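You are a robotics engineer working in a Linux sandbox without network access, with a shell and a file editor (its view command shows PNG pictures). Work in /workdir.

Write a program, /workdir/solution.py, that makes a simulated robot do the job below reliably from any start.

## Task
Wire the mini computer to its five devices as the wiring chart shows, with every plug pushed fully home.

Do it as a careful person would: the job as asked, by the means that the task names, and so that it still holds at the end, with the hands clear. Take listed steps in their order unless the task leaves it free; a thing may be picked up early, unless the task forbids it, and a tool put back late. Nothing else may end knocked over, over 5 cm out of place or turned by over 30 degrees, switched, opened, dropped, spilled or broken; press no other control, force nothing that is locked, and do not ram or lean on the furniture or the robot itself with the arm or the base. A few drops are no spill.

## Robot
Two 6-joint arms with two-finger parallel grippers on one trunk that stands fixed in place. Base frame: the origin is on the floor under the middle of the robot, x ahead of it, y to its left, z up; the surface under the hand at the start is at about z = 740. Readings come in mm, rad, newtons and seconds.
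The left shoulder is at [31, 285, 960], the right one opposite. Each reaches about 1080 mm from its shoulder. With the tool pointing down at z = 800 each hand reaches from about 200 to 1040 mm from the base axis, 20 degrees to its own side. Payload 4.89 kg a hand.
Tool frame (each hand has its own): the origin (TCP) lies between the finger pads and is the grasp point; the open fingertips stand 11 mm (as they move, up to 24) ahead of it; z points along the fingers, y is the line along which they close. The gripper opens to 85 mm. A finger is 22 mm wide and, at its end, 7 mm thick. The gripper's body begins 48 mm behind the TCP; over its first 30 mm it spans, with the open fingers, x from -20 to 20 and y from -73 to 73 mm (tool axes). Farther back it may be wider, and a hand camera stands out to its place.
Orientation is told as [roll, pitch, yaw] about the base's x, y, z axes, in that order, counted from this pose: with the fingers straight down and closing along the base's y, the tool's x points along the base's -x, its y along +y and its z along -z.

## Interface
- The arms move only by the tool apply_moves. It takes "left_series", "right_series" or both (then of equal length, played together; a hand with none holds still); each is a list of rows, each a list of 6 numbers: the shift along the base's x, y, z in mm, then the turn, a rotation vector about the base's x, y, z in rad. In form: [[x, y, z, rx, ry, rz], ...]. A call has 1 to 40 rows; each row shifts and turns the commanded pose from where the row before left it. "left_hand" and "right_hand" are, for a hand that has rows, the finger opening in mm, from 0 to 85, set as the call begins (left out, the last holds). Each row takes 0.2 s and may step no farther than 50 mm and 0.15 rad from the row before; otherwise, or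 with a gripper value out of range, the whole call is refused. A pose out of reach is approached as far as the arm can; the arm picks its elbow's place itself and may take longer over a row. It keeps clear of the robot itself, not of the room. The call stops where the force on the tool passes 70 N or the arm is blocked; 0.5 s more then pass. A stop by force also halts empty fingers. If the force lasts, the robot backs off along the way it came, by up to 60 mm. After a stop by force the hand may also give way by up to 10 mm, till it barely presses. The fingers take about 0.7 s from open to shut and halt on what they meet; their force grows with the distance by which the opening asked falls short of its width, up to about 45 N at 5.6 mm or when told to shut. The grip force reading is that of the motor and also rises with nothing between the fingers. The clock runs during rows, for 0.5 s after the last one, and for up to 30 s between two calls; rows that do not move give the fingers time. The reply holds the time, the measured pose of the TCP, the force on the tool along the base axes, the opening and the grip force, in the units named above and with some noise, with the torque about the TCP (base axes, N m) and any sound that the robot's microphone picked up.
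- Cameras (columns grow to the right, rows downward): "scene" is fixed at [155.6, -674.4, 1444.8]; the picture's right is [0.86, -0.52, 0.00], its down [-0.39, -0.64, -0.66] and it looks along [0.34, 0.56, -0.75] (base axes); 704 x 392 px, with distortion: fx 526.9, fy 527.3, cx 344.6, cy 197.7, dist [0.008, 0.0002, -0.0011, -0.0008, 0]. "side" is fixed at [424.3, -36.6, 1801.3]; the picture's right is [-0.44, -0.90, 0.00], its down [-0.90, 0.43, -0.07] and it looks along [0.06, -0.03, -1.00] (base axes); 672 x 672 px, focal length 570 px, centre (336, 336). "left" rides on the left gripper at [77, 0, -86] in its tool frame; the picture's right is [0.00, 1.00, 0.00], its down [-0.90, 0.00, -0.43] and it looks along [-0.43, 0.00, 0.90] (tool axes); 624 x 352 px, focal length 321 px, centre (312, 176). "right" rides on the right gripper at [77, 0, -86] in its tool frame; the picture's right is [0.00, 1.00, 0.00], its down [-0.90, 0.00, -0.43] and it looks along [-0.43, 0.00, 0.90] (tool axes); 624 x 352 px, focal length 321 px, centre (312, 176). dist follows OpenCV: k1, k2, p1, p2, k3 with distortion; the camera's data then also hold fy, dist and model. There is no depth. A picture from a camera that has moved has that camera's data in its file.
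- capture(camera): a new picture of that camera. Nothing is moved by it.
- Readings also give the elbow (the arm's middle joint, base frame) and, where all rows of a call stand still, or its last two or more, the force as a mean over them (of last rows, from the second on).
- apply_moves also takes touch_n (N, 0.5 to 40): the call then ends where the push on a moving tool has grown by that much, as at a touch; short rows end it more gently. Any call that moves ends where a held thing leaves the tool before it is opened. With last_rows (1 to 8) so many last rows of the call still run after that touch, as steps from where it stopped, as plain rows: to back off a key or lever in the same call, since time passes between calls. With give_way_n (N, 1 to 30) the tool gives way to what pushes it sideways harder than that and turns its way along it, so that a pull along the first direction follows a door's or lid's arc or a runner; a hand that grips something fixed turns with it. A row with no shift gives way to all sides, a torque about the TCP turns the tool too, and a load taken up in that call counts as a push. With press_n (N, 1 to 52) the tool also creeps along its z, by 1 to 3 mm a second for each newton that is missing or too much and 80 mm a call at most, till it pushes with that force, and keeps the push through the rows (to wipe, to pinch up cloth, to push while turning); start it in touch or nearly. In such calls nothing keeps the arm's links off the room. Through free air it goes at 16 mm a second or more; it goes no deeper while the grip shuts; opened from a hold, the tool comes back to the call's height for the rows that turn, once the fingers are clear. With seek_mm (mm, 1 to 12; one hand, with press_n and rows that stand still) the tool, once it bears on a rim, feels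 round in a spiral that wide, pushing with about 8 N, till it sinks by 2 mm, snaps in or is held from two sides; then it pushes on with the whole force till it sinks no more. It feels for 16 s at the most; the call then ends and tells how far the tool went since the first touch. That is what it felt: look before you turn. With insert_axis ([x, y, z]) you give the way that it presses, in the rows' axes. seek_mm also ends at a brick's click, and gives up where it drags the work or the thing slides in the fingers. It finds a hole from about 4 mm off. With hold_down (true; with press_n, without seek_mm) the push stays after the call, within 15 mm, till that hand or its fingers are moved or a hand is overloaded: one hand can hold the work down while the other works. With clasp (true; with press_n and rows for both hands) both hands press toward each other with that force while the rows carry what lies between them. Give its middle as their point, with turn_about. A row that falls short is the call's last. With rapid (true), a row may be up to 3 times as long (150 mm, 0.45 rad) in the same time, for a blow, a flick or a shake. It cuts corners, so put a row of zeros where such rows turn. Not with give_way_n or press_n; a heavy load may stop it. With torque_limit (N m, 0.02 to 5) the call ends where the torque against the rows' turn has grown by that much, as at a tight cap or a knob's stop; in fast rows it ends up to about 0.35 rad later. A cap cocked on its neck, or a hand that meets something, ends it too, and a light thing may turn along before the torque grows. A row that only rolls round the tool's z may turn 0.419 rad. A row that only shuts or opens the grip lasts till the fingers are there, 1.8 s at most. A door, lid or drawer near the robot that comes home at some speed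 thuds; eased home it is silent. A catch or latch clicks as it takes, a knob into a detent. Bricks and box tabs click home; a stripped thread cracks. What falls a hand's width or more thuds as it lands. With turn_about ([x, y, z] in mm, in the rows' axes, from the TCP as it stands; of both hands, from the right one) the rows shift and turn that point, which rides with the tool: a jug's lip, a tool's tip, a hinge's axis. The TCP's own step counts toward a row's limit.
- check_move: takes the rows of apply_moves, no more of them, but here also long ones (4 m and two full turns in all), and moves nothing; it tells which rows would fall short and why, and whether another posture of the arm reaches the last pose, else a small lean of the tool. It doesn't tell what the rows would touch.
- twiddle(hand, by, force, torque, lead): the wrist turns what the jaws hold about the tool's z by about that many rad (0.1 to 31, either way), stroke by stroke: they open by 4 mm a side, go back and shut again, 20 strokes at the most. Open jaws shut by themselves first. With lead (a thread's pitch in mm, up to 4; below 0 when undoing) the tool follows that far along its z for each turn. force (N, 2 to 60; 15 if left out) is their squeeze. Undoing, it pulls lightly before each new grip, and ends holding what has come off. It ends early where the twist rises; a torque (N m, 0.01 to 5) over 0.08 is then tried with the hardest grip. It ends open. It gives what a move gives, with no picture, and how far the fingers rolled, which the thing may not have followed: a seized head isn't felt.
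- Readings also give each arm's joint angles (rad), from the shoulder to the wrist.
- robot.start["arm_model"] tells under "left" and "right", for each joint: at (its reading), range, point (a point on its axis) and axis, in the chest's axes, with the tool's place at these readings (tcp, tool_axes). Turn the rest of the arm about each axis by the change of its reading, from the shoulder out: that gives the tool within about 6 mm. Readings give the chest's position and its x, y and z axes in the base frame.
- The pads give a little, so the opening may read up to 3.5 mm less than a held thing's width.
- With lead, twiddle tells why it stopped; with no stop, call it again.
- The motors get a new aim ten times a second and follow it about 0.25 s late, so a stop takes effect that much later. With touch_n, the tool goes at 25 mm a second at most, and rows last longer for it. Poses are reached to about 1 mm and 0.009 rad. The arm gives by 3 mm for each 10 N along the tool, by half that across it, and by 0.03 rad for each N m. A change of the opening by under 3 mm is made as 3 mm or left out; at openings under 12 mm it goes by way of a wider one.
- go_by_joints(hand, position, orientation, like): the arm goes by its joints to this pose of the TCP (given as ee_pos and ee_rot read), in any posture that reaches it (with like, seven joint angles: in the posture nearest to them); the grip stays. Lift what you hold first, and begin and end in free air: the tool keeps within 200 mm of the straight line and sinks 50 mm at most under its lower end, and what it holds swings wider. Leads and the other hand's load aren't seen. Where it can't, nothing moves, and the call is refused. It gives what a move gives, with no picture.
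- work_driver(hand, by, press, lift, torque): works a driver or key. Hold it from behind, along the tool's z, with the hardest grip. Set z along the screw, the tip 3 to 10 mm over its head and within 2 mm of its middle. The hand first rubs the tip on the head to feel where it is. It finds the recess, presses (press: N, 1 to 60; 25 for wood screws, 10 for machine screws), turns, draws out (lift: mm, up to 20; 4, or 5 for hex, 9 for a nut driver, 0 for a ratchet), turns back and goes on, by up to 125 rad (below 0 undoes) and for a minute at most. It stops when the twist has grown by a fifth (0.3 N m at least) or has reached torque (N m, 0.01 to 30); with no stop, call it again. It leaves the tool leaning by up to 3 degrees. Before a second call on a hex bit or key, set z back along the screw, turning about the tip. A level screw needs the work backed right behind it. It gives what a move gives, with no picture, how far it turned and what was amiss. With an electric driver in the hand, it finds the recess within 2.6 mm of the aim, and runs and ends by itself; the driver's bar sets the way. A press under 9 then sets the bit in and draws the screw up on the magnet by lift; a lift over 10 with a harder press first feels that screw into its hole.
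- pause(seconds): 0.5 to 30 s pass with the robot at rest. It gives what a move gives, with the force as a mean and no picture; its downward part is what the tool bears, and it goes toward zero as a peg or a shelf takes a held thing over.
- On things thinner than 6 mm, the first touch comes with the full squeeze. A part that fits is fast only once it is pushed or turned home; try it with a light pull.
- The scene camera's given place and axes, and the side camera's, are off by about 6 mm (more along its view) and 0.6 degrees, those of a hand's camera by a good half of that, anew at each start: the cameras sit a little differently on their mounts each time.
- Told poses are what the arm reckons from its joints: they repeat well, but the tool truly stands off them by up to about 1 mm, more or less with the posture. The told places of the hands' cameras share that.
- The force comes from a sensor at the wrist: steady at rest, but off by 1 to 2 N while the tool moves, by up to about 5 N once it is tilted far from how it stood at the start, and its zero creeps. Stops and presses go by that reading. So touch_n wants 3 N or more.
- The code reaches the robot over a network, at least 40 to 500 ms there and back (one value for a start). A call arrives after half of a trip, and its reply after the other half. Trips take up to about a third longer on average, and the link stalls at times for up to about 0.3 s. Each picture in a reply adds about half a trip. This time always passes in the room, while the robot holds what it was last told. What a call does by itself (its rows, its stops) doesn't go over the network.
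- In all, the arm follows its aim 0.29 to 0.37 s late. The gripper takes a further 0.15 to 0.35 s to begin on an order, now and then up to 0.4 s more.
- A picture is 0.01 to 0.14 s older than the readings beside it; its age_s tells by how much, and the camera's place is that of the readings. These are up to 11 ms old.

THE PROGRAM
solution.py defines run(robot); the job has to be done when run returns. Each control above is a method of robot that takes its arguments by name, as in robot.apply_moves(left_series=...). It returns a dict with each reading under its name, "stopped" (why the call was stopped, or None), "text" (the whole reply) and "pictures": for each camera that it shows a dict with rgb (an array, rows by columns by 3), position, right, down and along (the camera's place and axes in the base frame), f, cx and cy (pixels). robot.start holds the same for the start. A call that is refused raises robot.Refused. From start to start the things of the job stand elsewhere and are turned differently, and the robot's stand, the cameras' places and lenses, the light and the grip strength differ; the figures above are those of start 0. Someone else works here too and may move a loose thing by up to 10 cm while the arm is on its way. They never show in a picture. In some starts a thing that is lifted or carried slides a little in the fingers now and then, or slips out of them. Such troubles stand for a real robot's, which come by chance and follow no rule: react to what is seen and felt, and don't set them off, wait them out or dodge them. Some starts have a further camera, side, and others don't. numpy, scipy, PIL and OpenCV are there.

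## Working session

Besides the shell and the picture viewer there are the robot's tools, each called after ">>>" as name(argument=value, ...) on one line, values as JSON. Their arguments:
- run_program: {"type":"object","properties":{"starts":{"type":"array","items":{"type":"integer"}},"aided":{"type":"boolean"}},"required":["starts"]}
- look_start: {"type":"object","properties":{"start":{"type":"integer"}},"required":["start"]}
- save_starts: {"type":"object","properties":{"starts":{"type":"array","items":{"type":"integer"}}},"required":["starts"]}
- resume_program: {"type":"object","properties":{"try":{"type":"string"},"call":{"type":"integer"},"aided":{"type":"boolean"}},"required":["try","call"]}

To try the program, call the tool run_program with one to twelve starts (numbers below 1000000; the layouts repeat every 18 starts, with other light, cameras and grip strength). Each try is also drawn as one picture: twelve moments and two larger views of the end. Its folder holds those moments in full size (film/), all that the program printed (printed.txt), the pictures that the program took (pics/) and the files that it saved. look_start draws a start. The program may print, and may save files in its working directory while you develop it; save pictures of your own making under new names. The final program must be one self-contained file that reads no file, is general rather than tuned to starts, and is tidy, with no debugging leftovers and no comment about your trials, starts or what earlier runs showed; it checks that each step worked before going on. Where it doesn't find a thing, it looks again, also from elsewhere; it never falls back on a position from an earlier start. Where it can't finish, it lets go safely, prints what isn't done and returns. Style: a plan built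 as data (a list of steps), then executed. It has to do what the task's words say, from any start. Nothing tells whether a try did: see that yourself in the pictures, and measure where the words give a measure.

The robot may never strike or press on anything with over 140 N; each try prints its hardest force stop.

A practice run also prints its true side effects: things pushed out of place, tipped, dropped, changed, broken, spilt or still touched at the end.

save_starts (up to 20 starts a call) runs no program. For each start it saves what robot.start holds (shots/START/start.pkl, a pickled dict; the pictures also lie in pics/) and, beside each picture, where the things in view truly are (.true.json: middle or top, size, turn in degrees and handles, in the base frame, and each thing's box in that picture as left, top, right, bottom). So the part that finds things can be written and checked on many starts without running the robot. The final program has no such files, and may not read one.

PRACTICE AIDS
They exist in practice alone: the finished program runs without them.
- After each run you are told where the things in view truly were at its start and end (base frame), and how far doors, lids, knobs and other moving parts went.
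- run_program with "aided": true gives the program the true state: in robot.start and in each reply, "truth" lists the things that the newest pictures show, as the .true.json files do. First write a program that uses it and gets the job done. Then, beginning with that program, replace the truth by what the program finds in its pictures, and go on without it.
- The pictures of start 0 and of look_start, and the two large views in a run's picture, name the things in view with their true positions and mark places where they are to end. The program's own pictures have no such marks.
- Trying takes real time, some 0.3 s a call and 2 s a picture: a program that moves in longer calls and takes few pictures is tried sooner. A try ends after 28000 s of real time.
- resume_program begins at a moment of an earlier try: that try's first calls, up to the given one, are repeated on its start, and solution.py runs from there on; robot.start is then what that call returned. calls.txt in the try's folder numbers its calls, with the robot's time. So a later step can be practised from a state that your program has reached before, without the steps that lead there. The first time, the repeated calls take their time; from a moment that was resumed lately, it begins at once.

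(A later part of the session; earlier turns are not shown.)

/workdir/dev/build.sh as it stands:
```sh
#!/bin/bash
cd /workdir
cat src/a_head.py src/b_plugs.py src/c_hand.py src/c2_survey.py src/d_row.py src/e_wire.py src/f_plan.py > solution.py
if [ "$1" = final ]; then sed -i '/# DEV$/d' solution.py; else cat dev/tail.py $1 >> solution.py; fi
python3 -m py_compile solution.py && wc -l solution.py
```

```bash
cd /workdir; cat src/f_plan.py
```

```text
# ---------------------------------------------------------------- the steps and the plan

class Job:
    """The hands, and what is known of the work."""

    def __init__(self, robot):
        self.hands = {name: Hand(robot, name) for name in ("left", "right")}
        self.row = None
        self.filled = set()   # sockets, as (lead, device), with their plug in
        self.home = {}        # those of them where it is pushed home, with the gap that was seen then
        self.done = False

    def use(self, name):
        """That hand, with the other one out of its way."""
        for other in self.hands:
            if other != name:
                self.hands[other].park()
        return self.hands[name]

    def server(self, lead):
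        """The name of the hand on whose side the lead's device stands."""
        return next((name for name, hand in self.hands.items() if (lead, lead.device) in hand.sockets), None)


class Efforts:
    """What has been tried on one plug, so that the next attempt differs."""

    def __init__(self):
        self.grips = []   # the numbers of the grips used since it was last moved
        self.moves = self.draws = self.attempts = 0


def ends(lead):
    return [(lead, COMPUTER), (lead, lead.device)]


def confirm(job, hand, socket, snapped=False):
    """Look at a socket, push its plug home unless it has just snapped in or has stayed put, and note how it stands."""
    gap, known = seat_gap(hand, socket), job.home.pop(socket, None)
    if gap is not None and gap >= (SEATED if snapped else -np.inf if known is None else known + 2):
        snapped |= push_home(hand, socket, gap)
        gap = seat_gap(hand, socket)
    job.filled.discard(socket)
    if gap is not None:
        job.filled.add(socket)
        if gap < (SEATED if snapped or known is not None else 1.0):
            job.home[socket] = gap


def seated_plugs(job, hand, lead):
    return [Plug(lead, hand.sockets[socket] - heading(hand.row.yaw) * BODY / 2, hand.row.yaw, 1.0)
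            for socket in ends(lead) if socket in job.filled]


def find_loose(job, hand, lead):
    """The lead's loose plugs from right to left, and the survey that shows them best."""
    row, seated = hand.row, seated_plugs(job, hand, lead)
    middle = np.mean([row.aside(hand.sockets[socket]) for socket in ends(lead)])
    looks = []
    for aside, before in ((0, 150), (150, 240), (-150, 240), (200, 110), (-200, 110)):
        survey = Survey(hand, row.at(middle + hand.side * aside, before), WIDE)
        plugs = [plug for plug in survey.plugs(lead)
                 if all(np.linalg.norm(survey.view.behind(mate.centre, plug.centre[2]) - plug.centre) > 30 for mate in seated)]
        plugs = plugs[:2 - len(seated)]
        print("  survey", plugs)  # DEV
        looks.append((sorted(plugs, key=lambda plug: row.aside(plug.centre)), survey))
        if sum(plug.score > 0.65 for plug in plugs) + len(seated) == 2:
            break
    return max(looks, key=lambda look: sum(plug.score for plug in look[0]))


def choose_plug(job, hand, plugs):
    """A plug and its socket. Left goes to left and right to right; first the plug that moves away from its mate."""
    aside = hand.row.aside
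    empty = sorted(set(ends(plugs[0].lead)) - job.filled, key=lambda socket: aside(hand.sockets[socket]))
    outward = [side * (aside(hand.sockets[empty[k]]) - aside(plugs[k].centre)) for k, side in ((0, -1), (-1, 1))]
    k = 0 if outward[0] > outward[1] else -1
    return plugs[k], empty[k]


def choose_grip(hand, plug, survey, efforts):
    """The least troubled grip as (cost, number, grip, whether it serves to push the plug in)."""
    things = survey.things(but=plug)
    choices = grips(plug, survey.course(plug), hand.row.table)
    print("   inspect", plug, "clutter", [round(grip.clutter(survey, things)) for grip in choices])  # DEV
    options = []
    for k, choice in enumerate(choices):
        cost = choice.clutter(survey, things) + 6 * k + 40 * efforts.grips.count(k)
        options += [(cost + (0 if grip is choices[0] else 20 + 12 * efforts.moves), k, grip, grip is choices[0])
                    for grip in choice.variants()]
    options.sort(key=lambda option: option[0])
    return next((option for option in options if option[2].possible(hand)), (np.inf, 0, None, False))


def handle_plug(job, hand, lead, efforts):
    """Seat one plug of the lead, or move it to where it can be taken."""
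    plugs, wide = find_loose(job, hand, lead)
    if not plugs:
        for mate in seated_plugs(job, hand, lead):
            draw_out(hand, wide, lead, [(place, yaw + np.pi) for place, yaw in reversed(wide.course(mate))])
        raise Setback("no loose plug was in view")
    plug, socket = choose_plug(job, hand, plugs)
    plug, close = inspect(hand, plug)
    cost, k, grip, direct = choose_grip(hand, plug, close, efforts)
    if cost > 55 + 40 * efforts.draws:
        efforts.draws += 1
        wide = Survey(hand, plug.at(-100), WIDE)
        draw_out(hand, wide, lead, wide.course(plug))
        efforts.grips.clear()
        return
    print("   grip", k, "tilt", np.degrees(grip.tilt), "turn", np.degrees(wrap(grip.yaw - plug.yaw)))  # DEV
    efforts.grips.append(k)
    pose = pick(hand, grip, leeway=2.2 if efforts.attempts < 3 else 6)
    hold = Hold(lead, grip.tilt, wrap(grip.yaw - plug.yaw), (plug.at(BODY / 2) - pose.position) @ pose.axes)
    if direct and -1.5 < hand.opening - lead.width < 1.0 and insert(hand, hold, hand.sockets[socket]):
        snapped = hand.heard_snap
        hand.let_go()
        confirm(job, hand, socket, snapped)
        print("seated" if socket in job.home else "setback: not home", socket)  # DEV
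    else:
        lay_ready(hand, hold, plug, wide, back=25 + 15 * efforts.moves)
        efforts.moves += 1
        efforts.grips.clear()


def connect(job, lead):
    """Seat one more plug of a lead, unless both are in."""
    filled, efforts = len(job.filled), Efforts()
    while job.server(lead) and not job.filled.issuperset(ends(lead)) and len(job.filled) == filled and efforts.attempts < 9:
        hand = job.use(job.server(lead))
        try:
            handle_plug(job, hand, lead, efforts)
        except Setback as setback:
            print(f"{lead.colour} lead: {setback}")
            hand.let_go()
        efforts.attempts += 1


def review(job):
    """Look at every socket: later work may have pulled at a plug."""
    for lead in sorted(filter(job.server, CHART), key=job.server):
        for socket in ends(lead):
            confirm(job, job.use(job.server(lead)), socket)
    job.done = len(job.home) == 2 * len(CHART)


# The power lead comes first, so that no other lead drags it among the cords on the right. Next comes the screen's:
# it spans the widest, so its cord stays near the devices and off the other plugs.
ORDER = [next(lead for lead in CHART if lead.port == port) for port in ("POWER", "SCREEN", "DISK", "SOUND", "NETWORK")]
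PREPARATION = [(find_row,), (calibrate, "left"), (calibrate, "right"), (find_devices,)]
ROUND = [(connect, lead) for lead in ORDER for _ in ends(lead)] + [(review,)]
PLAN = PREPARATION + 3 * ROUND   # a later round only makes good what the review has found wanting


def follow_plan(job, robot):
    for step in PLAN:
        action, *arguments = step
        try:
            action(job, *arguments)
        except (Setback, robot.Refused) as trouble:
            print(f"{action.__name__}: {trouble}")
            for hand in job.hands.values():
                hand.let_go()
            if step in PREPARATION:
                break
        if job.done:
            break
    for hand in job.hands.values():
        hand.park()


def run(robot):
    job = Job(robot)
    try:
        follow_plan(job, robot)
    except Caught as trouble:
        print(f"Stopped: {trouble}")
    missing = [f"{lead.colour} lead at the {device}" for each in CHART for lead, device in ends(each)
               if (lead, device) not in job.home]
    print("Not done: " + ", ".join(missing) if missing else "All ten plugs are home.")
```

```bash
cd /workdir; cat dev/tail.py; cat dev/final.py; cat dev/trouble.sh; cat dev/lg.sh; python3 -m pyflakes --version; python3 -m flake8 --version; python3 -m pylint --version; ls runs; ls runs/015* | head -30
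```

```text
# ================================================================ DEV ONLY
import builtins, pickle, time, traceback
np.set_printoptions(precision=1, suppress=True, linewidth=220)
_run = run
_text = open("log.txt", "w")
_calls = []


def print(*a):
    a = [round(float(x), 2) if isinstance(x, (float, np.floating)) else x for x in a]
    builtins.print(f"[{len(_calls)}]", *a, file=_text, flush=True)


Plug.__repr__ = lambda p: f"<{p.lead} {p.centre} {np.degrees(p.yaw):.0f}deg {p.score:.2f}>"


class _Spy:
    def __init__(self, robot):
        self._robot, self.start, self.Refused = robot, robot.start, robot.Refused

    def __getattr__(self, name):
        def call(**kw):
            reply = getattr(self._robot, name)(**kw)
            keep = {k: v for k, v in reply.items() if k != "pictures"}
            keep["pictures"] = {c: {k: v for k, v in p.items() if k != "rgb"} for c, p in reply.get("pictures", {}).items()}
            import inspect as _i
            stack = [f.function for f in _i.stack(0)[1:7]]
            _calls.append(dict(name=name, args=kw, reply=keep, stack=stack, mounts={h.name: (h.mount, h.row and (h.row.centre, h.row.yaw)) for h in _hands}))
            stack = [f for f in stack if f not in ("play", "<genexpr>", "move")]
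            if reply.get("stopped") and name != "check_move" and not (stack[0] in ("insert", "feel_table") and "as much as was asked" in reply["stopped"]):
                print("      stop:", "<".join(stack[:2]), reply["stopped"][:110])
            for line in reply.get("text", "").splitlines():
                if line.startswith("heard") and "snap" not in line:
                    print("      ", line)
            return reply
        return call


_hands = []
_init = Hand.__init__


def _new_init(self, *a):
    _init(self, *a)
    _hands.append(self)


Hand.__init__ = _new_init


_insert = insert


def insert(hand, hold, socket):
    look = hand.look

    def spy_look():
        view = look()
        lead = hold.lead
        T = [t for t in _calls[-1]["reply"].get("truth", []) if t["name"].startswith(lead.colour) and "plug" in t["name"]]
        front = hand.pose.point(hold.front)
        if T:
            t = min(T, key=lambda t: np.linalg.norm(np.array(t["centre"]) - front))
            print("      true-believed", np.array(t["centre"]) + heading(deg(t["yaw"] + 90)) * (19 - lead.pin / 2) - front, "yaw", t["yaw"] + 90, "tilt", t["tilt"], "open", hand.opening)
        _calls[-1]["hold"] = (lead.colour, hold.front, socket)
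        return view

    hand.look = spy_look
    try:
        return _insert(hand, hold, socket)
    finally:
        del hand.look


def run(robot):
    t0 = time.time()
    try:
        _run(_Spy(robot))
    except Exception:
        print(traceback.format_exc())
    pickle.dump(_calls, open("calls.pkl", "wb"))
    print("real", round(time.time() - t0), "sim", _hands[0].reading["time"], _hands[1].reading["time"])
    _text.close()
    lines = open("log.txt").read().splitlines()
    builtins.print(sum(" lead: " in l or "setback" in l for l in lines), "setbacks;", sum("lay ready" in l for l in lines), "lays;",
                   sum("probe" in l for l in lines), "probes;", *[l[:120] for l in lines[-2:]])
import pickle,glob,sys,re,json
HOME=dict(red=14,white=14,black=13,blue=12,green=11)
for run in sorted(glob.glob(f'/workdir/runs/{sys.argv[1]}_start*')):
    C=pickle.load(open(run+'/calls.pkl','rb'))
    S={}
    face=None
    for c in C:
        for t in c['reply'].get('truth',[]):
            if t['name']=='wiring chart': face=t['centre'][0]-260
            if 'plug' in t['name'] and t['centre'][2]>770 and face and face-t['centre'][0]<20:
                S[t['name'].split()[0],round(t['centre'][1]/20)]=t
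    print(run.split('/')[-1],[(k[0],t['centre'][1],face-t['centre'][0]-HOME[k[0]],t['yaw']+90,t['tilt']-90) for k,t in S.items() if abs(face-t['centre'][0]-HOME[k[0]])>0.5 or abs(t['yaw']+90)>1 or abs(t['tilt']-90)>1])
#!/bin/bash
# attempts that were not a plain success: trouble.sh 015/65 ...
for s in "$@"; do echo == $s; /workdir/dev/lg.sh $s | grep -v "opening\|survey\|pick<handle_plug touch\|pick<draw_out touch" | awk '/inspect/{if(buf ~ /lead:|stop|lay|draw|press|probe|heard|seat /) printf "%s\n", buf; buf=""} {sub(/tilt 15.0 turn 0.0|tilt 0.0/,""); buf=buf " " $0} END{if(buf ~ /lead:|stop|lay|draw|press|probe|heard|seat /) print buf}' | sed 's/\[[0-9]*\] \(grip\|short\|seated\|lay\|draw\|press\|[a-z]* lead\)/\1/g; s/something is in the fingers. way/BLOCKED/; s/ 74[56]\.[0-9]\]/]/g; s/lay ready/lay/; s/inspect //; s/  */ /g' | cut -c1-260; done
#!/bin/bash
# compact log: lg.sh 012/39
f=/workdir/runs/${1/\//_start}/log.txt
sed 's/stopped in row \([0-9]*\) ([a-z]* hand): the force on the tool changed by.*/touch row \1/; s/  */ /g' $f | grep -v "press again\|press 28.*True\|seat (.*score 0.[6-9]\|true-believed\|probe \[0. 0.\]\|left \[\|right \[" | cut -c1-150
002_start0
003_start0
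004_start0
005_start0
006_start0
007_start18
007_start19
007_start20
007_start21
007_start22
007_start23
008_start0
009_start0
010_start1
010_start11
010_start13
010_start14
010_start16
010_start17
010_start2
010_start4
010_start5
010_start7
010_start8
010_start9
011_start14
011_start5
012_start36
012_start39
012_start40
012_start42
012_start43
012_start44
012_start45
012_start46
012_start47
012_start48
012_start51
012_start53
013_start48
014_start48
015_start56
015_start57
015_start58
015_start61
015_start63
015_start65
015_start66
015_start67
015_start68
015_start69
015_start70
015_start71
runs/015_start56:
calls.pkl
calls.txt
film
film.png
log.txt
pics
printed.txt
solution.py

runs/015_start57:
calls.pkl
calls.txt
film
film.png
log.txt
pics
printed.txt
solution.py

runs/015_start58:
calls.pkl
calls.txt
film
film.png
log.txt
pics
printed.txt
solution.py
python3.13: No module named pyflakes
python3.13: No module named flake8
python3.13: No module named pylint
```

```bash
cd /workdir; dev/build.sh
```

```text
1150 solution.py
```

>>> run_program(starts=[100,101,102,103,104,105,106,107,108,109,110,111])

```text
start 100: the program ran to its end; ended at 805 s after 296 calls; force stops 0; side effects: none; picture: runs/016_start100/film.png
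truly, at the start (base frame, mm): blue network lead middle [368.0, 350.0, 743.0]; blue network plug middle [498.0, 381.0, 746.0], turned -95.0 degrees; blue network plug middle [491.0, 297.0, 746.0], turned -95.0 degrees; black power lead middle [338.0, 149.0, 743.0]; black power plug middle [468.0, 171.0, 746.0], turned -99.0 degrees; black power plug middle [455.0, 88.0, 746.0], turned -99.0 degrees; white disk lead middle [353.0, 5.0, 742.0]; white disk plug middle [482.0, 36.0, 745.0], turned -94.0 degrees; white disk plug middle [473.0, -47.0, 745.0], turned -94.0 degrees; red screen lead middle [275.0, -112.0, 742.0]; red screen plug middle [397.0, -118.0, 746.0], turned -109.0 degrees; red screen plug middle [393.0, -177.0, 746.0], turned -115.0 degrees; green sound lead middle [291.0, -278.0, 742.0]; green sound plug middle [426.0, -274.0, 745.0], turned -107.0 degrees; green sound plug middle [402.0, -355.0, 745.0], turned -107.0 degrees; wiring chart middle [814.0, -10.0, 943.0], turned -90.0 degrees
truly, at the end (base frame, mm): blue network lead middle [426.0, 141.0, 758.0]; blue network plug middle [542.0, 255.0, 774.0], turned -90.0 degrees; blue network plug middle [542.0, 30.0, 774.0], turned -90.0 degrees; black power lead middle [417.0, 110.0, 754.0]; black power plug middle [541.0, 160.0, 774.0], turned -90.0 degrees; black power plug middle [541.0, 70.0, 774.0], turned -90.0 degrees; white disk lead middle [418.0, -140.0, 755.0]; white disk plug middle [540.0, -90.0, 774.0], turned -90.0 degrees; white disk plug middle [541.0, -170.0, 774.0], turned -90.0 degrees; red screen lead middle [451.0, -174.0, 756.0]; red screen plug middle [540.0, -10.0, 774.0], turned -90.0 degrees; red screen plug middle [541.0, -340.0, 774.0], turned -90.0 degrees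; green sound lead middle [424.0, -153.0, 758.0]; green sound plug middle [543.0, -50.0, 774.0], turned -90.0 degrees; green sound plug middle [543.0, -260.0, 774.0], turned -90.0 degrees
0 setbacks; 2 lays; 10 probes; [296] All ten plugs are home. [296] real 873 sim 775.5 804.7

start 101: the program ran to its end; ended at 855 s after 374 calls; force stops 0; side effects: none; picture: runs/016_start101/film.png
truly, at the start (base frame, mm): blue network lead middle [322.0, 333.0, 743.0]; blue network plug middle [455.0, 346.0, 746.0], turned -103.0 degrees; blue network plug middle [437.0, 264.0, 746.0], turned -103.0 degrees; black power lead middle [329.0, 224.0, 743.0]; black power plug middle [461.0, 215.0, 746.0], turned -112.0 degrees; black power plug middle [429.0, 138.0, 746.0], turned -112.0 degrees; white disk lead middle [364.0, 26.0, 747.0]; white disk plug middle [489.0, 50.0, 745.0], turned -97.0 degrees; white disk plug middle [478.0, -34.0, 745.0], turned -97.0 degrees; red screen lead middle [280.0, -3.0, 742.0]; red screen plug middle [399.0, 55.0, 746.0], turned -83.0 degrees; red screen plug middle [409.0, -28.0, 746.0], turned -83.0 degrees; green sound lead middle [368.0, -278.0, 742.0]; green sound plug middle [502.0, -269.0, 745.0], turned -104.0 degrees; green sound plug middle [482.0, -350.0, 745.0], turned -104.0 degrees; wiring chart middle [814.0, 40.0, 943.0], turned -90.0 degrees
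truly, at the end (base frame, mm): blue network lead middle [426.0, 191.0, 758.0]; blue network plug middle [542.0, 305.0, 774.0], turned -90.0 degrees; blue network plug middle [542.0, 80.0, 774.0], turned -90.0 degrees; black power lead middle [417.0, 160.0, 754.0]; black power plug middle [540.0, 210.0, 773.0], turned -90.0 degrees; black power plug middle [541.0, 120.0, 774.0], turned -90.0 degrees; white disk lead middle [421.0, -82.0, 758.0]; white disk plug middle [540.0, -40.0, 774.0], turned -90.0 degrees; white disk plug middle [540.0, -120.0, 774.0], turned -90.0 degrees; red screen lead middle [452.0, -123.0, 755.0]; red screen plug middle [540.0, 40.0, 774.0], turned -90.0 degrees; red screen plug middle [540.0, -289.0, 775.0], turned -92.0 degrees; green sound lead middle [424.0, -103.0, 758.0]; green sound plug middle [543.0, 0.0, 774.0], turned -90.0 degrees; green sound plug middle [543.0, -210.0, 774.0], turned -90.0 degrees
2 setbacks; 5 lays; 10 probes; [374] All ten plugs are home. [374] real 995 sim 831.9 855.4

start 102: the program ran to its end; ended at 1145 s after 424 calls; force stops 0; side effects: none; picture: runs/016_start102/film.png
truly, at the start (base frame, mm): blue network lead middle [263.0, 188.0, 743.0]; blue network plug middle [380.0, 274.0, 746.0], turned -68.0 degrees; blue network plug middle [385.0, 184.0, 746.0], turned -64.0 degrees; black power lead middle [345.0, 163.0, 743.0]; black power plug middle [473.0, 227.0, 746.0], turned -80.0 degrees; black power plug middle [464.0, 146.0, 746.0], turned -77.0 degrees; white disk lead middle [357.0, 72.0, 743.0]; white disk plug middle [479.0, 89.0, 745.0], turned -102.0 degrees; white disk plug middle [481.0, 7.0, 745.0], turned -103.0 degrees; red screen lead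 middle [308.0, -22.0, 743.0]; red screen plug middle [437.0, -50.0, 746.0], turned -121.0 degrees; red screen plug middle [394.0, -122.0, 746.0], turned -121.0 degrees; green sound lead middle [336.0, -177.0, 742.0]; green sound plug middle [471.0, -182.0, 745.0], turned -110.0 degrees; green sound plug middle [442.0, -261.0, 745.0], turned -110.0 degrees; wiring chart middle [814.0, 40.0, 943.0], turned -90.0 degrees
truly, at the end (base frame, mm): blue network lead middle [428.0, 187.0, 755.0]; blue network plug middle [542.0, 305.0, 774.0], turned -90.0 degrees; blue network plug middle [542.0, 80.0, 774.0], turned -90.0 degrees; black power lead middle [481.0, 83.0, 768.0]; black power plug middle [541.0, 209.0, 774.0], turned -88.0 degrees; black power plug middle [540.0, 120.0, 773.0], turned -89.0 degrees; white disk lead middle [429.0, -38.0, 757.0]; white disk plug middle [540.0, -40.0, 775.0], turned -90.0 degrees; white disk plug middle [540.0, -120.0, 774.0], turned -91.0 degrees; red screen lead middle [451.0, -120.0, 759.0]; red screen plug middle [540.0, 40.0, 774.0], turned -90.0 degrees; red screen plug middle [540.0, -290.0, 774.0], turned -91.0 degrees; green sound lead middle [429.0, -122.0, 757.0]; green sound plug middle [543.0, 0.0, 774.0], turned -89.0 degrees; green sound plug middle [543.0, -210.0, 774.0], turned -90.0 degrees
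5 setbacks; 4 lays; 10 probes; [424] All ten plugs are home. [424] real 1417 sim 1115.1 1144.9

start 103: the program ran to its end; ended at 643 s after 271 calls; force stops 0; side effects: none; picture: runs/016_start103/film.png
truly, at the start (base frame, mm): blue network lead middle [356.0, 366.0, 743.0]; blue network plug middle [490.0, 367.0, 746.0], turned -108.0 degrees; blue network plug middle [464.0, 287.0, 746.0], turned -108.0 degrees; black power lead middle [307.0, 56.0, 742.0]; black power plug middle [389.0, 160.0, 746.0], turned -57.0 degrees; black power plug middle [435.0, 89.0, 746.0], turned -57.0 degrees; white disk lead middle [365.0, 97.0, 746.0]; white disk plug middle [503.0, 115.0, 745.0], turned -113.0 degrees; white disk plug middle [470.0, 37.0, 745.0], turned -113.0 degrees; red screen lead middle [311.0, -101.0, 743.0]; red screen plug middle [412.0, -17.0, 746.0], turned -69.0 degrees; red screen plug middle [443.0, -95.0, 746.0], turned -69.0 degrees; green sound lead middle [262.0, -236.0, 742.0]; green sound plug middle [397.0, -235.0, 745.0], turned -107.0 degrees; green sound plug middle [371.0, -315.0, 745.0], turned -107.0 degrees; wiring chart middle [814.0, -10.0, 943.0], turned -90.0 degrees
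truly, at the end (base frame, mm): blue network lead middle [426.0, 142.0, 758.0]; blue network plug middle [542.0, 255.0, 774.0], turned -90.0 degrees; blue network plug middle [542.0, 30.0, 774.0], turned -91.0 degrees; black power lead middle [417.0, 108.0, 754.0]; black power plug middle [541.0, 160.0, 774.0], turned -90.0 degrees; black power plug middle [541.0, 70.0, 774.0], turned -90.0 degrees; white disk lead middle [424.0, -161.0, 755.0]; white disk plug middle [540.0, -90.0, 773.0], turned -90.0 degrees; white disk plug middle [540.0, -170.0, 774.0], turned -90.0 degrees; red screen lead middle [451.0, -175.0, 755.0]; red screen plug middle [540.0, -10.0, 773.0], turned -90.0 degrees; red screen plug middle [541.0, -340.0, 774.0], turned -90.0 degrees; green sound lead middle [424.0, -153.0, 758.0]; green sound plug middle [543.0, -50.0, 774.0], turned -90.0 degrees; green sound plug middle [543.0, -260.0, 774.0], turned -90.0 degrees
0 setbacks; 0 lays; 10 probes; [271] All ten plugs are home. [271] real 791 sim 619.1 642.6

start 104: the program ran to its end; ended at 668 s after 274 calls; force stops 0; side effects: none; picture: runs/016_start104/film.png
truly, at the start (base frame, mm): blue network lead middle [276.0, 279.0, 743.0]; blue network plug middle [393.0, 345.0, 746.0], turned -79.0 degrees; blue network plug middle [409.0, 261.0, 747.0], turned -78.0 degrees; black power lead middle [319.0, 228.0, 743.0]; black power plug middle [446.0, 190.0, 746.0], turned -125.0 degrees; black power plug middle [398.0, 122.0, 746.0], turned -125.0 degrees; white disk lead middle [384.0, -62.0, 742.0]; white disk plug middle [506.0, -12.0, 745.0], turned -86.0 degrees; white disk plug middle [512.0, -96.0, 745.0], turned -86.0 degrees; red screen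 lead middle [273.0, -46.0, 743.0]; red screen plug middle [385.0, 33.0, 746.0], turned -73.0 degrees; red screen plug middle [401.0, -54.0, 746.0], turned -70.0 degrees; green sound lead middle [369.0, -172.0, 742.0]; green sound plug middle [504.0, -163.0, 745.0], turned -104.0 degrees; green sound plug middle [483.0, -245.0, 745.0], turned -104.0 degrees; wiring chart middle [814.0, 40.0, 943.0], turned -90.0 degrees
truly, at the end (base frame, mm): blue network lead middle [426.0, 189.0, 756.0]; blue network plug middle [542.0, 305.0, 774.0], turned -90.0 degrees; blue network plug middle [542.0, 80.0, 774.0], turned -90.0 degrees; black power lead middle [417.0, 166.0, 755.0]; black power plug middle [541.0, 210.0, 774.0], turned -90.0 degrees; black power plug middle [541.0, 120.0, 774.0], turned -90.0 degrees; white disk lead middle [418.0, -93.0, 754.0]; white disk plug middle [540.0, -40.0, 774.0], turned -90.0 degrees; white disk plug middle [540.0, -120.0, 774.0], turned -90.0 degrees; red screen lead middle [449.0, -125.0, 762.0]; red screen plug middle [540.0, 40.0, 774.0], turned -89.0 degrees; red screen plug middle [540.0, -290.0, 774.0], turned -91.0 degrees; green sound lead middle [424.0, -103.0, 756.0]; green sound plug middle [543.0, 0.0, 774.0], turned -90.0 degrees; green sound plug middle [543.0, -210.0, 774.0], turned -90.0 degrees
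0 setbacks; 0 lays; 11 probes; [274] All ten plugs are home. [274] real 837 sim 641.8 668.0

start 105: the program ran to its end; ended at 764 s after 317 calls; force stops 0; side effects: none; picture: runs/016_start105/film.png
truly, at the start (base frame, mm): blue network lead middle [360.0, 292.0, 742.0]; blue network plug middle [488.0, 334.0, 746.0], turned -90.0 degrees; blue network plug middle [488.0, 250.0, 746.0], turned -90.0 degrees; black power lead middle [351.0, 131.0, 742.0]; black power plug middle [482.0, 189.0, 746.0], turned -83.0 degrees; black power plug middle [469.0, 78.0, 746.0], turned -92.0 degrees; white disk lead middle [481.0, 70.0, 742.0]; white disk plug middle [605.0, 107.0, 745.0], turned -93.0 degrees; white disk plug middle [607.0, 23.0, 745.0], turned -93.0 degrees; red screen lead middle [441.0, -105.0, 743.0]; red screen plug middle [549.0, -29.0, 746.0], turned -73.0 degrees; red screen plug middle [573.0, -110.0, 746.0], turned -73.0 degrees; green sound lead middle [429.0, -234.0, 742.0]; green sound plug middle [549.0, -172.0, 745.0], turned -81.0 degrees; green sound plug middle [562.0, -255.0, 745.0], turned -81.0 degrees; wiring chart middle [914.0, 90.0, 943.0], turned -90.0 degrees
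truly, at the end (base frame, mm): blue network lead middle [526.0, 241.0, 756.0]; blue network plug middle [642.0, 355.0, 774.0], turned -90.0 degrees; blue network plug middle [642.0, 130.0, 774.0], turned -90.0 degrees; black power lead middle [517.0, 215.0, 755.0]; black power plug middle [641.0, 260.0, 774.0], turned -90.0 degrees; black power plug middle [641.0, 170.0, 774.0], turned -90.0 degrees; white disk lead middle [517.0, -27.0, 754.0]; white disk plug middle [640.0, 10.0, 774.0], turned -90.0 degrees; white disk plug middle [640.0, -70.0, 774.0], turned -90.0 degrees; red screen lead middle [550.0, -77.0, 759.0]; red screen plug middle [640.0, 90.0, 774.0], turned -90.0 degrees; red screen plug middle [640.0, -240.0, 774.0], turned -91.0 degrees; green sound lead middle [524.0, -53.0, 758.0]; green sound plug middle [643.0, 50.0, 774.0], turned -90.0 degrees; green sound plug middle [643.0, -160.0, 774.0], turned -90.0 degrees
1 setbacks; 3 lays; 10 probes; [317] All ten plugs are home. [317] real 887 sim 737.6 764.0

start 106: the program ran to its end; ended at 731 s after 323 calls; force stops 0; side effects: none; picture: runs/016_start106/film.png
truly, at the start (base frame, mm): blue network lead middle [277.0, 329.0, 743.0]; blue network plug middle [406.0, 292.0, 746.0], turned -124.0 degrees; blue network plug middle [358.0, 222.0, 747.0], turned -124.0 degrees; black power lead middle [368.0, 195.0, 743.0]; black power plug middle [495.0, 155.0, 746.0], turned -126.0 degrees; black power plug middle [445.0, 87.0, 746.0], turned -126.0 degrees; white disk lead middle [366.0, 21.0, 742.0]; white disk plug middle [497.0, 39.0, 745.0], turned -101.0 degrees; white disk plug middle [481.0, -44.0, 745.0], turned -101.0 degrees; red screen lead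 middle [282.0, -164.0, 742.0]; red screen plug middle [392.0, -89.0, 746.0], turned -74.0 degrees; red screen plug middle [414.0, -170.0, 746.0], turned -74.0 degrees; green sound lead middle [274.0, -333.0, 742.0]; green sound plug middle [389.0, -263.0, 745.0], turned -77.0 degrees; green sound plug middle [408.0, -344.0, 745.0], turned -77.0 degrees; wiring chart middle [814.0, -10.0, 943.0], turned -90.0 degrees
truly, at the end (base frame, mm): blue network lead middle [426.0, 141.0, 758.0]; blue network plug middle [542.0, 255.0, 774.0], turned -90.0 degrees; blue network plug middle [542.0, 30.0, 774.0], turned -90.0 degrees; black power lead middle [418.0, 130.0, 754.0]; black power plug middle [540.0, 161.0, 774.0], turned -92.0 degrees; black power plug middle [541.0, 71.0, 774.0], turned -92.0 degrees; white disk lead middle [418.0, -142.0, 755.0]; white disk plug middle [540.0, -90.0, 774.0], turned -90.0 degrees; white disk plug middle [540.0, -170.0, 774.0], turned -90.0 degrees; red screen lead middle [451.0, -175.0, 756.0]; red screen plug middle [540.0, -10.0, 774.0], turned -90.0 degrees; red screen plug middle [540.0, -340.0, 774.0], turned -90.0 degrees; green sound lead middle [424.0, -154.0, 758.0]; green sound plug middle [543.0, -50.0, 774.0], turned -90.0 degrees; green sound plug middle [543.0, -260.0, 774.0], turned -90.0 degrees
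1 setbacks; 3 lays; 10 probes; [323] All ten plugs are home. [323] real 854 sim 707.9 731.2

start 107: the program ran to its end; ended at 718 s after 292 calls; force stops 0; side effects: none; picture: runs/016_start107/film.png
truly, at the start (base frame, mm): blue network lead middle [332.0, 370.0, 743.0]; blue network plug middle [465.0, 389.0, 746.0], turned -100.0 degrees; blue network plug middle [450.0, 306.0, 746.0], turned -100.0 degrees; black power lead middle [335.0, 140.0, 743.0]; black power plug middle [411.0, 247.0, 746.0], turned -54.0 degrees; black power plug middle [461.0, 181.0, 746.0], turned -55.0 degrees; white disk lead middle [315.0, 64.0, 744.0]; white disk plug middle [447.0, 80.0, 745.0], turned -101.0 degrees; white disk plug middle [429.0, 5.0, 745.0], turned -97.0 degrees; red screen lead middle [380.0, -115.0, 743.0]; red screen plug middle [497.0, -52.0, 746.0], turned -80.0 degrees; red screen plug middle [511.0, -134.0, 746.0], turned -80.0 degrees; green sound lead middle [343.0, -271.0, 742.0]; green sound plug middle [473.0, -235.0, 745.0], turned -93.0 degrees; green sound plug middle [469.0, -319.0, 745.0], turned -93.0 degrees; wiring chart middle [814.0, 40.0, 943.0], turned -90.0 degrees
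truly, at the end (base frame, mm): blue network lead middle [426.0, 191.0, 758.0]; blue network plug middle [542.0, 305.0, 774.0], turned -90.0 degrees; blue network plug middle [542.0, 80.0, 774.0], turned -90.0 degrees; black power lead middle [417.0, 163.0, 754.0]; black power plug middle [541.0, 210.0, 774.0], turned -90.0 degrees; black power plug middle [541.0, 120.0, 774.0], turned -90.0 degrees; white disk lead middle [423.0, -50.0, 756.0]; white disk plug middle [540.0, -40.0, 774.0], turned -90.0 degrees; white disk plug middle [540.0, -120.0, 774.0], turned -90.0 degrees; red screen lead middle [451.0, -119.0, 759.0]; red screen plug middle [540.0, 40.0, 774.0], turned -90.0 degrees; red screen plug middle [540.0, -290.0, 774.0], turned -91.0 degrees; green sound lead middle [429.0, -124.0, 758.0]; green sound plug middle [543.0, 0.0, 774.0], turned -90.0 degrees; green sound plug middle [543.0, -210.0, 774.0], turned -90.0 degrees
1 setbacks; 1 lays; 10 probes; [292] All ten plugs are home. [292] real 875 sim 691.9 717.8

start 108: the program ran to its end; ended at 734 s after 284 calls; force stops 0; side effects: none; picture: runs/016_start108/film.png
truly, at the start (base frame, mm): blue network lead middle [402.0, 221.0, 743.0]; blue network plug middle [520.0, 285.0, 746.0], turned -80.0 degrees; blue network plug middle [535.0, 202.0, 746.0], turned -80.0 degrees; black power lead middle [449.0, 122.0, 743.0]; black power plug middle [580.0, 143.0, 746.0], turned -99.0 degrees; black power plug middle [566.0, 60.0, 746.0], turned -99.0 degrees; white disk lead middle [472.0, -12.0, 742.0]; white disk plug middle [604.0, -3.0, 745.0], turned -104.0 degrees; white disk plug middle [583.0, -84.0, 745.0], turned -104.0 degrees; red screen lead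 middle [412.0, -125.0, 743.0]; red screen plug middle [540.0, -155.0, 746.0], turned -122.0 degrees; red screen plug middle [496.0, -227.0, 746.0], turned -122.0 degrees; green sound lead middle [388.0, -420.0, 742.0]; green sound plug middle [474.0, -317.0, 745.0], turned -58.0 degrees; green sound plug middle [519.0, -388.0, 745.0], turned -58.0 degrees; wiring chart middle [914.0, -60.0, 943.0], turned -90.0 degrees
truly, at the end (base frame, mm): blue network lead middle [526.0, 91.0, 758.0]; blue network plug middle [642.0, 205.0, 774.0], turned -90.0 degrees; blue network plug middle [642.0, -20.0, 774.0], turned -90.0 degrees; black power lead middle [517.0, 62.0, 754.0]; black power plug middle [641.0, 110.0, 774.0], turned -90.0 degrees; black power plug middle [641.0, 20.0, 774.0], turned -90.0 degrees; white disk lead middle [518.0, -190.0, 754.0]; white disk plug middle [640.0, -140.0, 774.0], turned -90.0 degrees; white disk plug middle [640.0, -220.0, 773.0], turned -90.0 degrees; red screen lead middle [551.0, -225.0, 756.0]; red screen plug middle [640.0, -60.0, 774.0], turned -90.0 degrees; red screen plug middle [640.0, -390.0, 774.0], turned -90.0 degrees; green sound lead middle [524.0, -203.0, 758.0]; green sound plug middle [643.0, -100.0, 774.0], turned -90.0 degrees; green sound plug middle [643.0, -310.0, 774.0], turned -90.0 degrees
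0 setbacks; 1 lays; 10 probes; [284] All ten plugs are home. [284] real 816 sim 706.8 733.8

start 109: the program ran to its end; ended at 687 s after 274 calls; force stops 0; side effects: none; picture: runs/016_start109/film.png
truly, at the start (base frame, mm): blue network lead middle [340.0, 145.0, 743.0]; blue network plug middle [460.0, 204.0, 746.0], turned -82.0 degrees; blue network plug middle [471.0, 120.0, 746.0], turned -82.0 degrees; black power lead middle [406.0, 70.0, 742.0]; black power plug middle [545.0, 96.0, 746.0], turned -114.0 degrees; black power plug middle [511.0, 20.0, 746.0], turned -114.0 degrees; white disk lead middle [428.0, -106.0, 742.0]; white disk plug middle [558.0, -80.0, 745.0], turned -97.0 degrees; white disk plug middle [548.0, -163.0, 745.0], turned -97.0 degrees; red screen lead middle [345.0, -263.0, 743.0]; red screen plug middle [452.0, -184.0, 746.0], turned -72.0 degrees; red screen plug middle [478.0, -264.0, 746.0], turned -72.0 degrees; green sound lead middle [368.0, -377.0, 742.0]; green sound plug middle [494.0, -331.0, 745.0], turned -88.0 degrees; green sound plug middle [497.0, -415.0, 745.0], turned -88.0 degrees; wiring chart middle [864.0, -110.0, 943.0], turned -90.0 degrees
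truly, at the end (base frame, mm): blue network lead middle [476.0, 41.0, 757.0]; blue network plug middle [592.0, 155.0, 774.0], turned -90.0 degrees; blue network plug middle [592.0, -70.0, 774.0], turned -90.0 degrees; black power lead middle [477.0, -24.0, 755.0]; black power plug middle [591.0, 60.0, 773.0], turned -90.0 degrees; black power plug middle [591.0, -30.0, 774.0], turned -90.0 degrees; white disk lead middle [467.0, -225.0, 755.0]; white disk plug middle [591.0, -190.0, 774.0], turned -90.0 degrees; white disk plug middle [591.0, -270.0, 774.0], turned -90.0 degrees; red screen lead middle [500.0, -270.0, 761.0]; red screen plug middle [590.0, -110.0, 774.0], turned -90.0 degrees; red screen plug middle [591.0, -439.0, 774.0], turned -90.0 degrees; green sound lead middle [476.0, -262.0, 758.0]; green sound plug middle [593.0, -150.0, 774.0], turned -89.0 degrees; green sound plug middle [593.0, -360.0, 774.0], turned -89.0 degrees
0 setbacks; 0 lays; 10 probes; [274] All ten plugs are home. [274] real 828 sim 661.9 686.7

start 110: the program ran to its end; ended at 741 s after 304 calls; force stops 0; side effects: none; picture: runs/016_start110/film.png
truly, at the start (base frame, mm): blue network lead middle [351.0, 425.0, 743.0]; blue network plug middle [482.0, 397.0, 746.0], turned -121.0 degrees; blue network plug middle [440.0, 325.0, 746.0], turned -121.0 degrees; black power lead middle [334.0, 169.0, 744.0]; black power plug middle [470.0, 177.0, 746.0], turned -105.0 degrees; black power plug middle [438.0, 91.0, 746.0], turned -103.0 degrees; white disk lead middle [348.0, 86.0, 742.0]; white disk plug middle [466.0, 138.0, 745.0], turned -92.0 degrees; white disk plug middle [479.0, 49.0, 745.0], turned -88.0 degrees; red screen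 lead middle [323.0, -46.0, 743.0]; red screen plug middle [453.0, -25.0, 746.0], turned -99.0 degrees; red screen plug middle [440.0, -108.0, 746.0], turned -99.0 degrees; green sound lead middle [376.0, -211.0, 742.0]; green sound plug middle [505.0, -175.0, 745.0], turned -92.0 degrees; green sound plug middle [502.0, -259.0, 745.0], turned -92.0 degrees; wiring chart middle [814.0, 90.0, 943.0], turned -90.0 degrees
truly, at the end (base frame, mm): blue network lead middle [426.0, 241.0, 758.0]; blue network plug middle [542.0, 355.0, 774.0], turned -90.0 degrees; blue network plug middle [542.0, 130.0, 774.0], turned -90.0 degrees; black power lead middle [417.0, 220.0, 754.0]; black power plug middle [541.0, 260.0, 774.0], turned -90.0 degrees; black power plug middle [541.0, 170.0, 774.0], turned -90.0 degrees; white disk lead middle [421.0, -3.0, 755.0]; white disk plug middle [540.0, 10.0, 774.0], turned -90.0 degrees; white disk plug middle [540.0, -70.0, 774.0], turned -90.0 degrees; red screen lead middle [452.0, -69.0, 755.0]; red screen plug middle [540.0, 90.0, 774.0], turned -90.0 degrees; red screen plug middle [540.0, -239.0, 773.0], turned -92.0 degrees; green sound lead middle [431.0, -76.0, 758.0]; green sound plug middle [543.0, 50.0, 774.0], turned -89.0 degrees; green sound plug middle [543.0, -160.0, 774.0], turned -90.0 degrees
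1 setbacks; 2 lays; 10 probes; [304] All ten plugs are home. [304] real 881 sim 714.8 741.2

start 111: the program ran to its end; ended at 815 s after 293 calls; force stops 0; side effects: none; picture: runs/016_start111/film.png
truly, at the start (base frame, mm): blue network lead middle [416.0, 197.0, 743.0]; blue network plug middle [514.0, 288.0, 746.0], turned -65.0 degrees; blue network plug middle [550.0, 212.0, 746.0], turned -65.0 degrees; black power lead middle [421.0, 46.0, 744.0]; black power plug middle [549.0, 67.0, 746.0], turned -101.0 degrees; black power plug middle [540.0, -18.0, 746.0], turned -101.0 degrees; white disk lead middle [472.0, -17.0, 742.0]; white disk plug middle [600.0, 14.0, 745.0], turned -95.0 degrees; white disk plug middle [593.0, -70.0, 745.0], turned -95.0 degrees; red screen lead middle [422.0, -122.0, 743.0]; red screen plug middle [554.0, -130.0, 746.0], turned -112.0 degrees; red screen plug middle [522.0, -208.0, 746.0], turned -112.0 degrees; green sound lead middle [417.0, -316.0, 742.0]; green sound plug middle [548.0, -284.0, 745.0], turned -94.0 degrees; green sound plug middle [542.0, -368.0, 745.0], turned -94.0 degrees; wiring chart middle [914.0, -10.0, 943.0], turned -90.0 degrees
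truly, at the end (base frame, mm): blue network lead middle [526.0, 141.0, 758.0]; blue network plug middle [642.0, 255.0, 774.0], turned -90.0 degrees; blue network plug middle [642.0, 30.0, 774.0], turned -90.0 degrees; black power lead middle [518.0, 126.0, 754.0]; black power plug middle [641.0, 160.0, 774.0], turned -90.0 degrees; black power plug middle [641.0, 70.0, 774.0], turned -90.0 degrees; white disk lead middle [517.0, -128.0, 754.0]; white disk plug middle [640.0, -90.0, 774.0], turned -90.0 degrees; white disk plug middle [640.0, -170.0, 774.0], turned -90.0 degrees; red screen lead middle [549.0, -176.0, 758.0]; red screen plug middle [640.0, -11.0, 773.0], turned -88.0 degrees; red screen plug middle [640.0, -340.0, 774.0], turned -90.0 degrees; green sound lead middle [524.0, -153.0, 758.0]; green sound plug middle [643.0, -50.0, 774.0], turned -90.0 degrees; green sound plug middle [643.0, -260.0, 774.0], turned -90.0 degrees
1 setbacks; 1 lays; 10 probes; [293] All ten plugs are home. [293] real 888 sim 784.0 814.5
```

```bash
cd /workdir; dev/trouble.sh 016/101 016/102 016/105 016/106 016/107 016/110 016/111 016/104
```

```text
== 016/101
 [94] <red [411. -28.6] 6deg 0.60> clutter [83, 91, 78, 58, 34, 18, 9] draw [310.7 -42. 739.9] [-69.7 -6.7 -0. ] cost 8.4 short -0.86
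 [109] <red [343.8 -45.] 7deg 0.95> clutter [31, 0, 0, 0, 0, 0, 0] grip 1 turn 0.0 short -0.36 lay <red [367.3 -65.3] 3deg 1.00> lift 6
 [182] <white [491.3 47.6] 13deg 0.90> clutter [58, 0, 0, 0, 0, 0, 0] grip 1 turn 0.0 short 9.94 white lead: BLOCKED
 [191] <white [492.3 48.5] 21deg 0.93> clutter [50, 0, 0, 0, 0, 0, 0] grip 2 turn -3.0 short -0.36 lay <white [463.3 67.7] 8deg 1.00> lift 6
 [224] <green [ 501.8 -268.9] -15deg 0.92> clutter [8, 69, 74, 46, 5, 0, 0] grip 0 short 7.83 green lead: BLOCKED [229] stop: let_go<connect touch row 3
 [235] <green [ 501.8 -269.1] -15deg 0.87> clutter [18, 79, 49, 8, 0, 0, 0] grip 4 turn 0.0 short 0.54 lay <green [ 431.3 -285.3] -6deg 1.00> lift 6
 [288] <blue [436.4 265.2] -13deg 0.95> clutter [61, 27, 12, 0, 0, 0, 0] grip 3 turn 0.0 short -0.72 lay <blue [414.8 269.3] -5deg 1.00> lift 6
 [301] <blue [415.3 269.4] -4deg 0.95> clutter [46, 10, 0, 0, 0, 0, 0] grip 2 turn 0.0 short -0.62 lay <blue [382.8 261.3] -2deg 1.00> lift 6
== 016/102
 [132] <white [482.6 6. 745. ] -13deg 0.84> clutter [63, 71, 0, 0, 0, 0, 0] grip 2 turn 0.0 short -0.38 lay <white [430.4 44. 745. ] -5deg 1.00> lift 6
 [173] <white [479.7 124.1 745. ] 16deg 0.76> clutter [24, 56] grip 0 short 0.2 [178] stop: carry<insert touch row 21 lay <white [454.5 148. 745. ] 7deg 1.00> lift 50 draw [348.8 35.5 739.5] [-41.2 -56.6 -0. ] cost 22.0 short 0.22 white lead: no loose plug was
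 [205] <white [411.2 85.9 745. ] 37deg 0.59> clutter [232, 96, 78, 80, 74, 40, 30] draw [327.5 2.3 739.5] [-37.1 -59.4 -0. ] cost 14.0 short -0.08
 [220] <white [381.5 25.3 745. ] 25deg 0.84> clutter [85, 88, 80, 80, 55, 37, 22] grip 0 short 6.9 white lead: BLOCKED
 [229] <white [382. 28.9 745. ] 24deg 0.84> clutter [87, 88, 81, 77, 57, 39, 21] grip 6 turn 24.0 short 2.92 lay <white [366.4 -27.9 745. ] 9deg 1.00> lift 6
 [242] <white [366.7 -4.9 745. ] 7deg 0.81> clutter [48, 86, 81, 74, 66, 43, 26] grip 0 short 6.4 white lead: BLOCKED
 [251] <white [367.2 -0.3 745. ] 7deg 0.81> clutter [55, 89, 81, 82, 71, 46, 26] grip 0 short 6.7 white lead: BLOCKED
 [260] <white [368.7 4.2 745. ] 7deg 0.81> clutter [54, 89, 82, 76, 70, 46, 25] white lead: its cord can't be taken
 [267] <white [368.8 4.4 745. ] 8deg 0.82> clutter [54, 89, 81, 78, 69, 46, 25] grip 6 turn 39.0 short 3.02 lay <white [366.4 -27.9 745. ] 3deg 1.00> lift 6
 [341] <blue [463.8 100.1] 24deg 0.95> clutter [1, 109, 92, 53, 42, 96, 104] grip 0 short -0.77 press 28 529.2 False press 40 536.8 True seated (blue, 'computer') [377] seat (white, 'computer') gap -0.33 off -12.0 score 0.0 [379] seat (white, 'computer') gap -
== 016/105
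 [151] <white [608.3 106.3] 14deg 0.92> clutter [29, 0, 0, 0] grip 1 turn 0.0 short -0.6 lay <white [578.5 125.5] 5deg 1.00> lift 6
 [184] <green [ 547. -172.8] 9deg 0.78> clutter [95, 0, 0, 0, 0, 0, 0] grip 1 turn 0.0 short -0.7 lay <green [ 498.7 -195.5] 3deg 1.00> lift 6
 [237] <blue [487.6 249.9] 0deg 0.95> clutter [58, 34, 44, 42, 19, 0, 0] grip 5 turn 0.0 short 0.15 lay <blue [491.5 222.9] 0deg 1.00> lift 6
 [250] <blue [492.2 231.6] 2deg 0.95> clutter [23, 25, 37, 45, 26, 0, 0] grip 0 short 2.44 blue lead: BLOCKED
== 016/106
 [131] <white [483.6 -46.] -11deg 0.84> clutter [73, 70, 0, 0, 0, 0, 0] grip 2 turn 0.0 short 1.4 lay <white [423.7 -23.7] -4deg 1.00> lift 6
 [225] <blue [372.8 178.8] -44deg 0.93> clutter [23, 37, 0, 0, 0, 0, 0] grip 0 short 2.74 blue lead: BLOCKED
 [234] <blue [372.2 179.5] -43deg 0.93> clutter [17, 33, 0, 0, 0, 0, 0] grip 2 turn 0.0 short 0.16 lay <blue [366.8 226.] -17deg 1.00> lift 6
 [248] <blue [373.7 212.6] -26deg 0.95> clutter [81, 36, 0, 0, 0, 0, 0] grip 2 turn 0.0 short 0.36 lay <blue [414.8 250.] -10deg 1.00> lift 6
== 016/107
 [171] <green [ 471.6 -234.1] -3deg 0.84> clutter [25, 67, 11, 0, 0, 0, 0] grip 0 short 2.51 green lead: BLOCKED
 [180] <green [ 475. -226.6] 0deg 0.88> clutter [0, 81, 53, 1, 0, 0, 0] grip 3 turn 0.0 short 0.52 lay <green [ 487.8 -196.4] 0deg 1.00> lift 50
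== 016/110
 [131] <white [479.9 48.7] 3deg 0.83> clutter [41, 86, 21, 0, 0, 0, 0] grip 3 turn 0.0 short -0.63 lay <white [414.6 69.8] 1deg 1.00> lift 6
 [203] <green [ 507.6 -263.2] -36deg 0.94> clutter [0, 0, 0, 0, 0, 0, 0] grip 0 short 22.26 green lead: BLOCKED
 [212] <green [ 507.8 -262.8] -36deg 0.95> clutter [0, 0, 0, 0, 0, 0, 0] grip 1 turn 0.0 short -0.23 lay <green [ 462.8 -275.1] -15deg 1.00> lift 6
== 016/111
 [171] <green [ 533.7 -282.2] -5deg 0.74> clutter [23, 0, 0, 0, 0, 0] grip 0 short -0.29 green lead: the fingers caught nothing
 [181] <green [ 537.2 -284.7] -6deg 0.77> clutter [24, 0, 0, 0, 0, 0, 0] grip 1 turn 0.0 short -0.67 lay <green [ 491.1 -286.5] -2deg 1.00> lift 6
== 016/104
 [212] <blue [408.5 261.7] 20deg 0.96> clutter [37, 36, 46, 69, 71, 42, 2] grip 0 short 1.99 [225] probe [1.3 0. ] 3.84 > 7.78 False seated (blue, 'computer')
```

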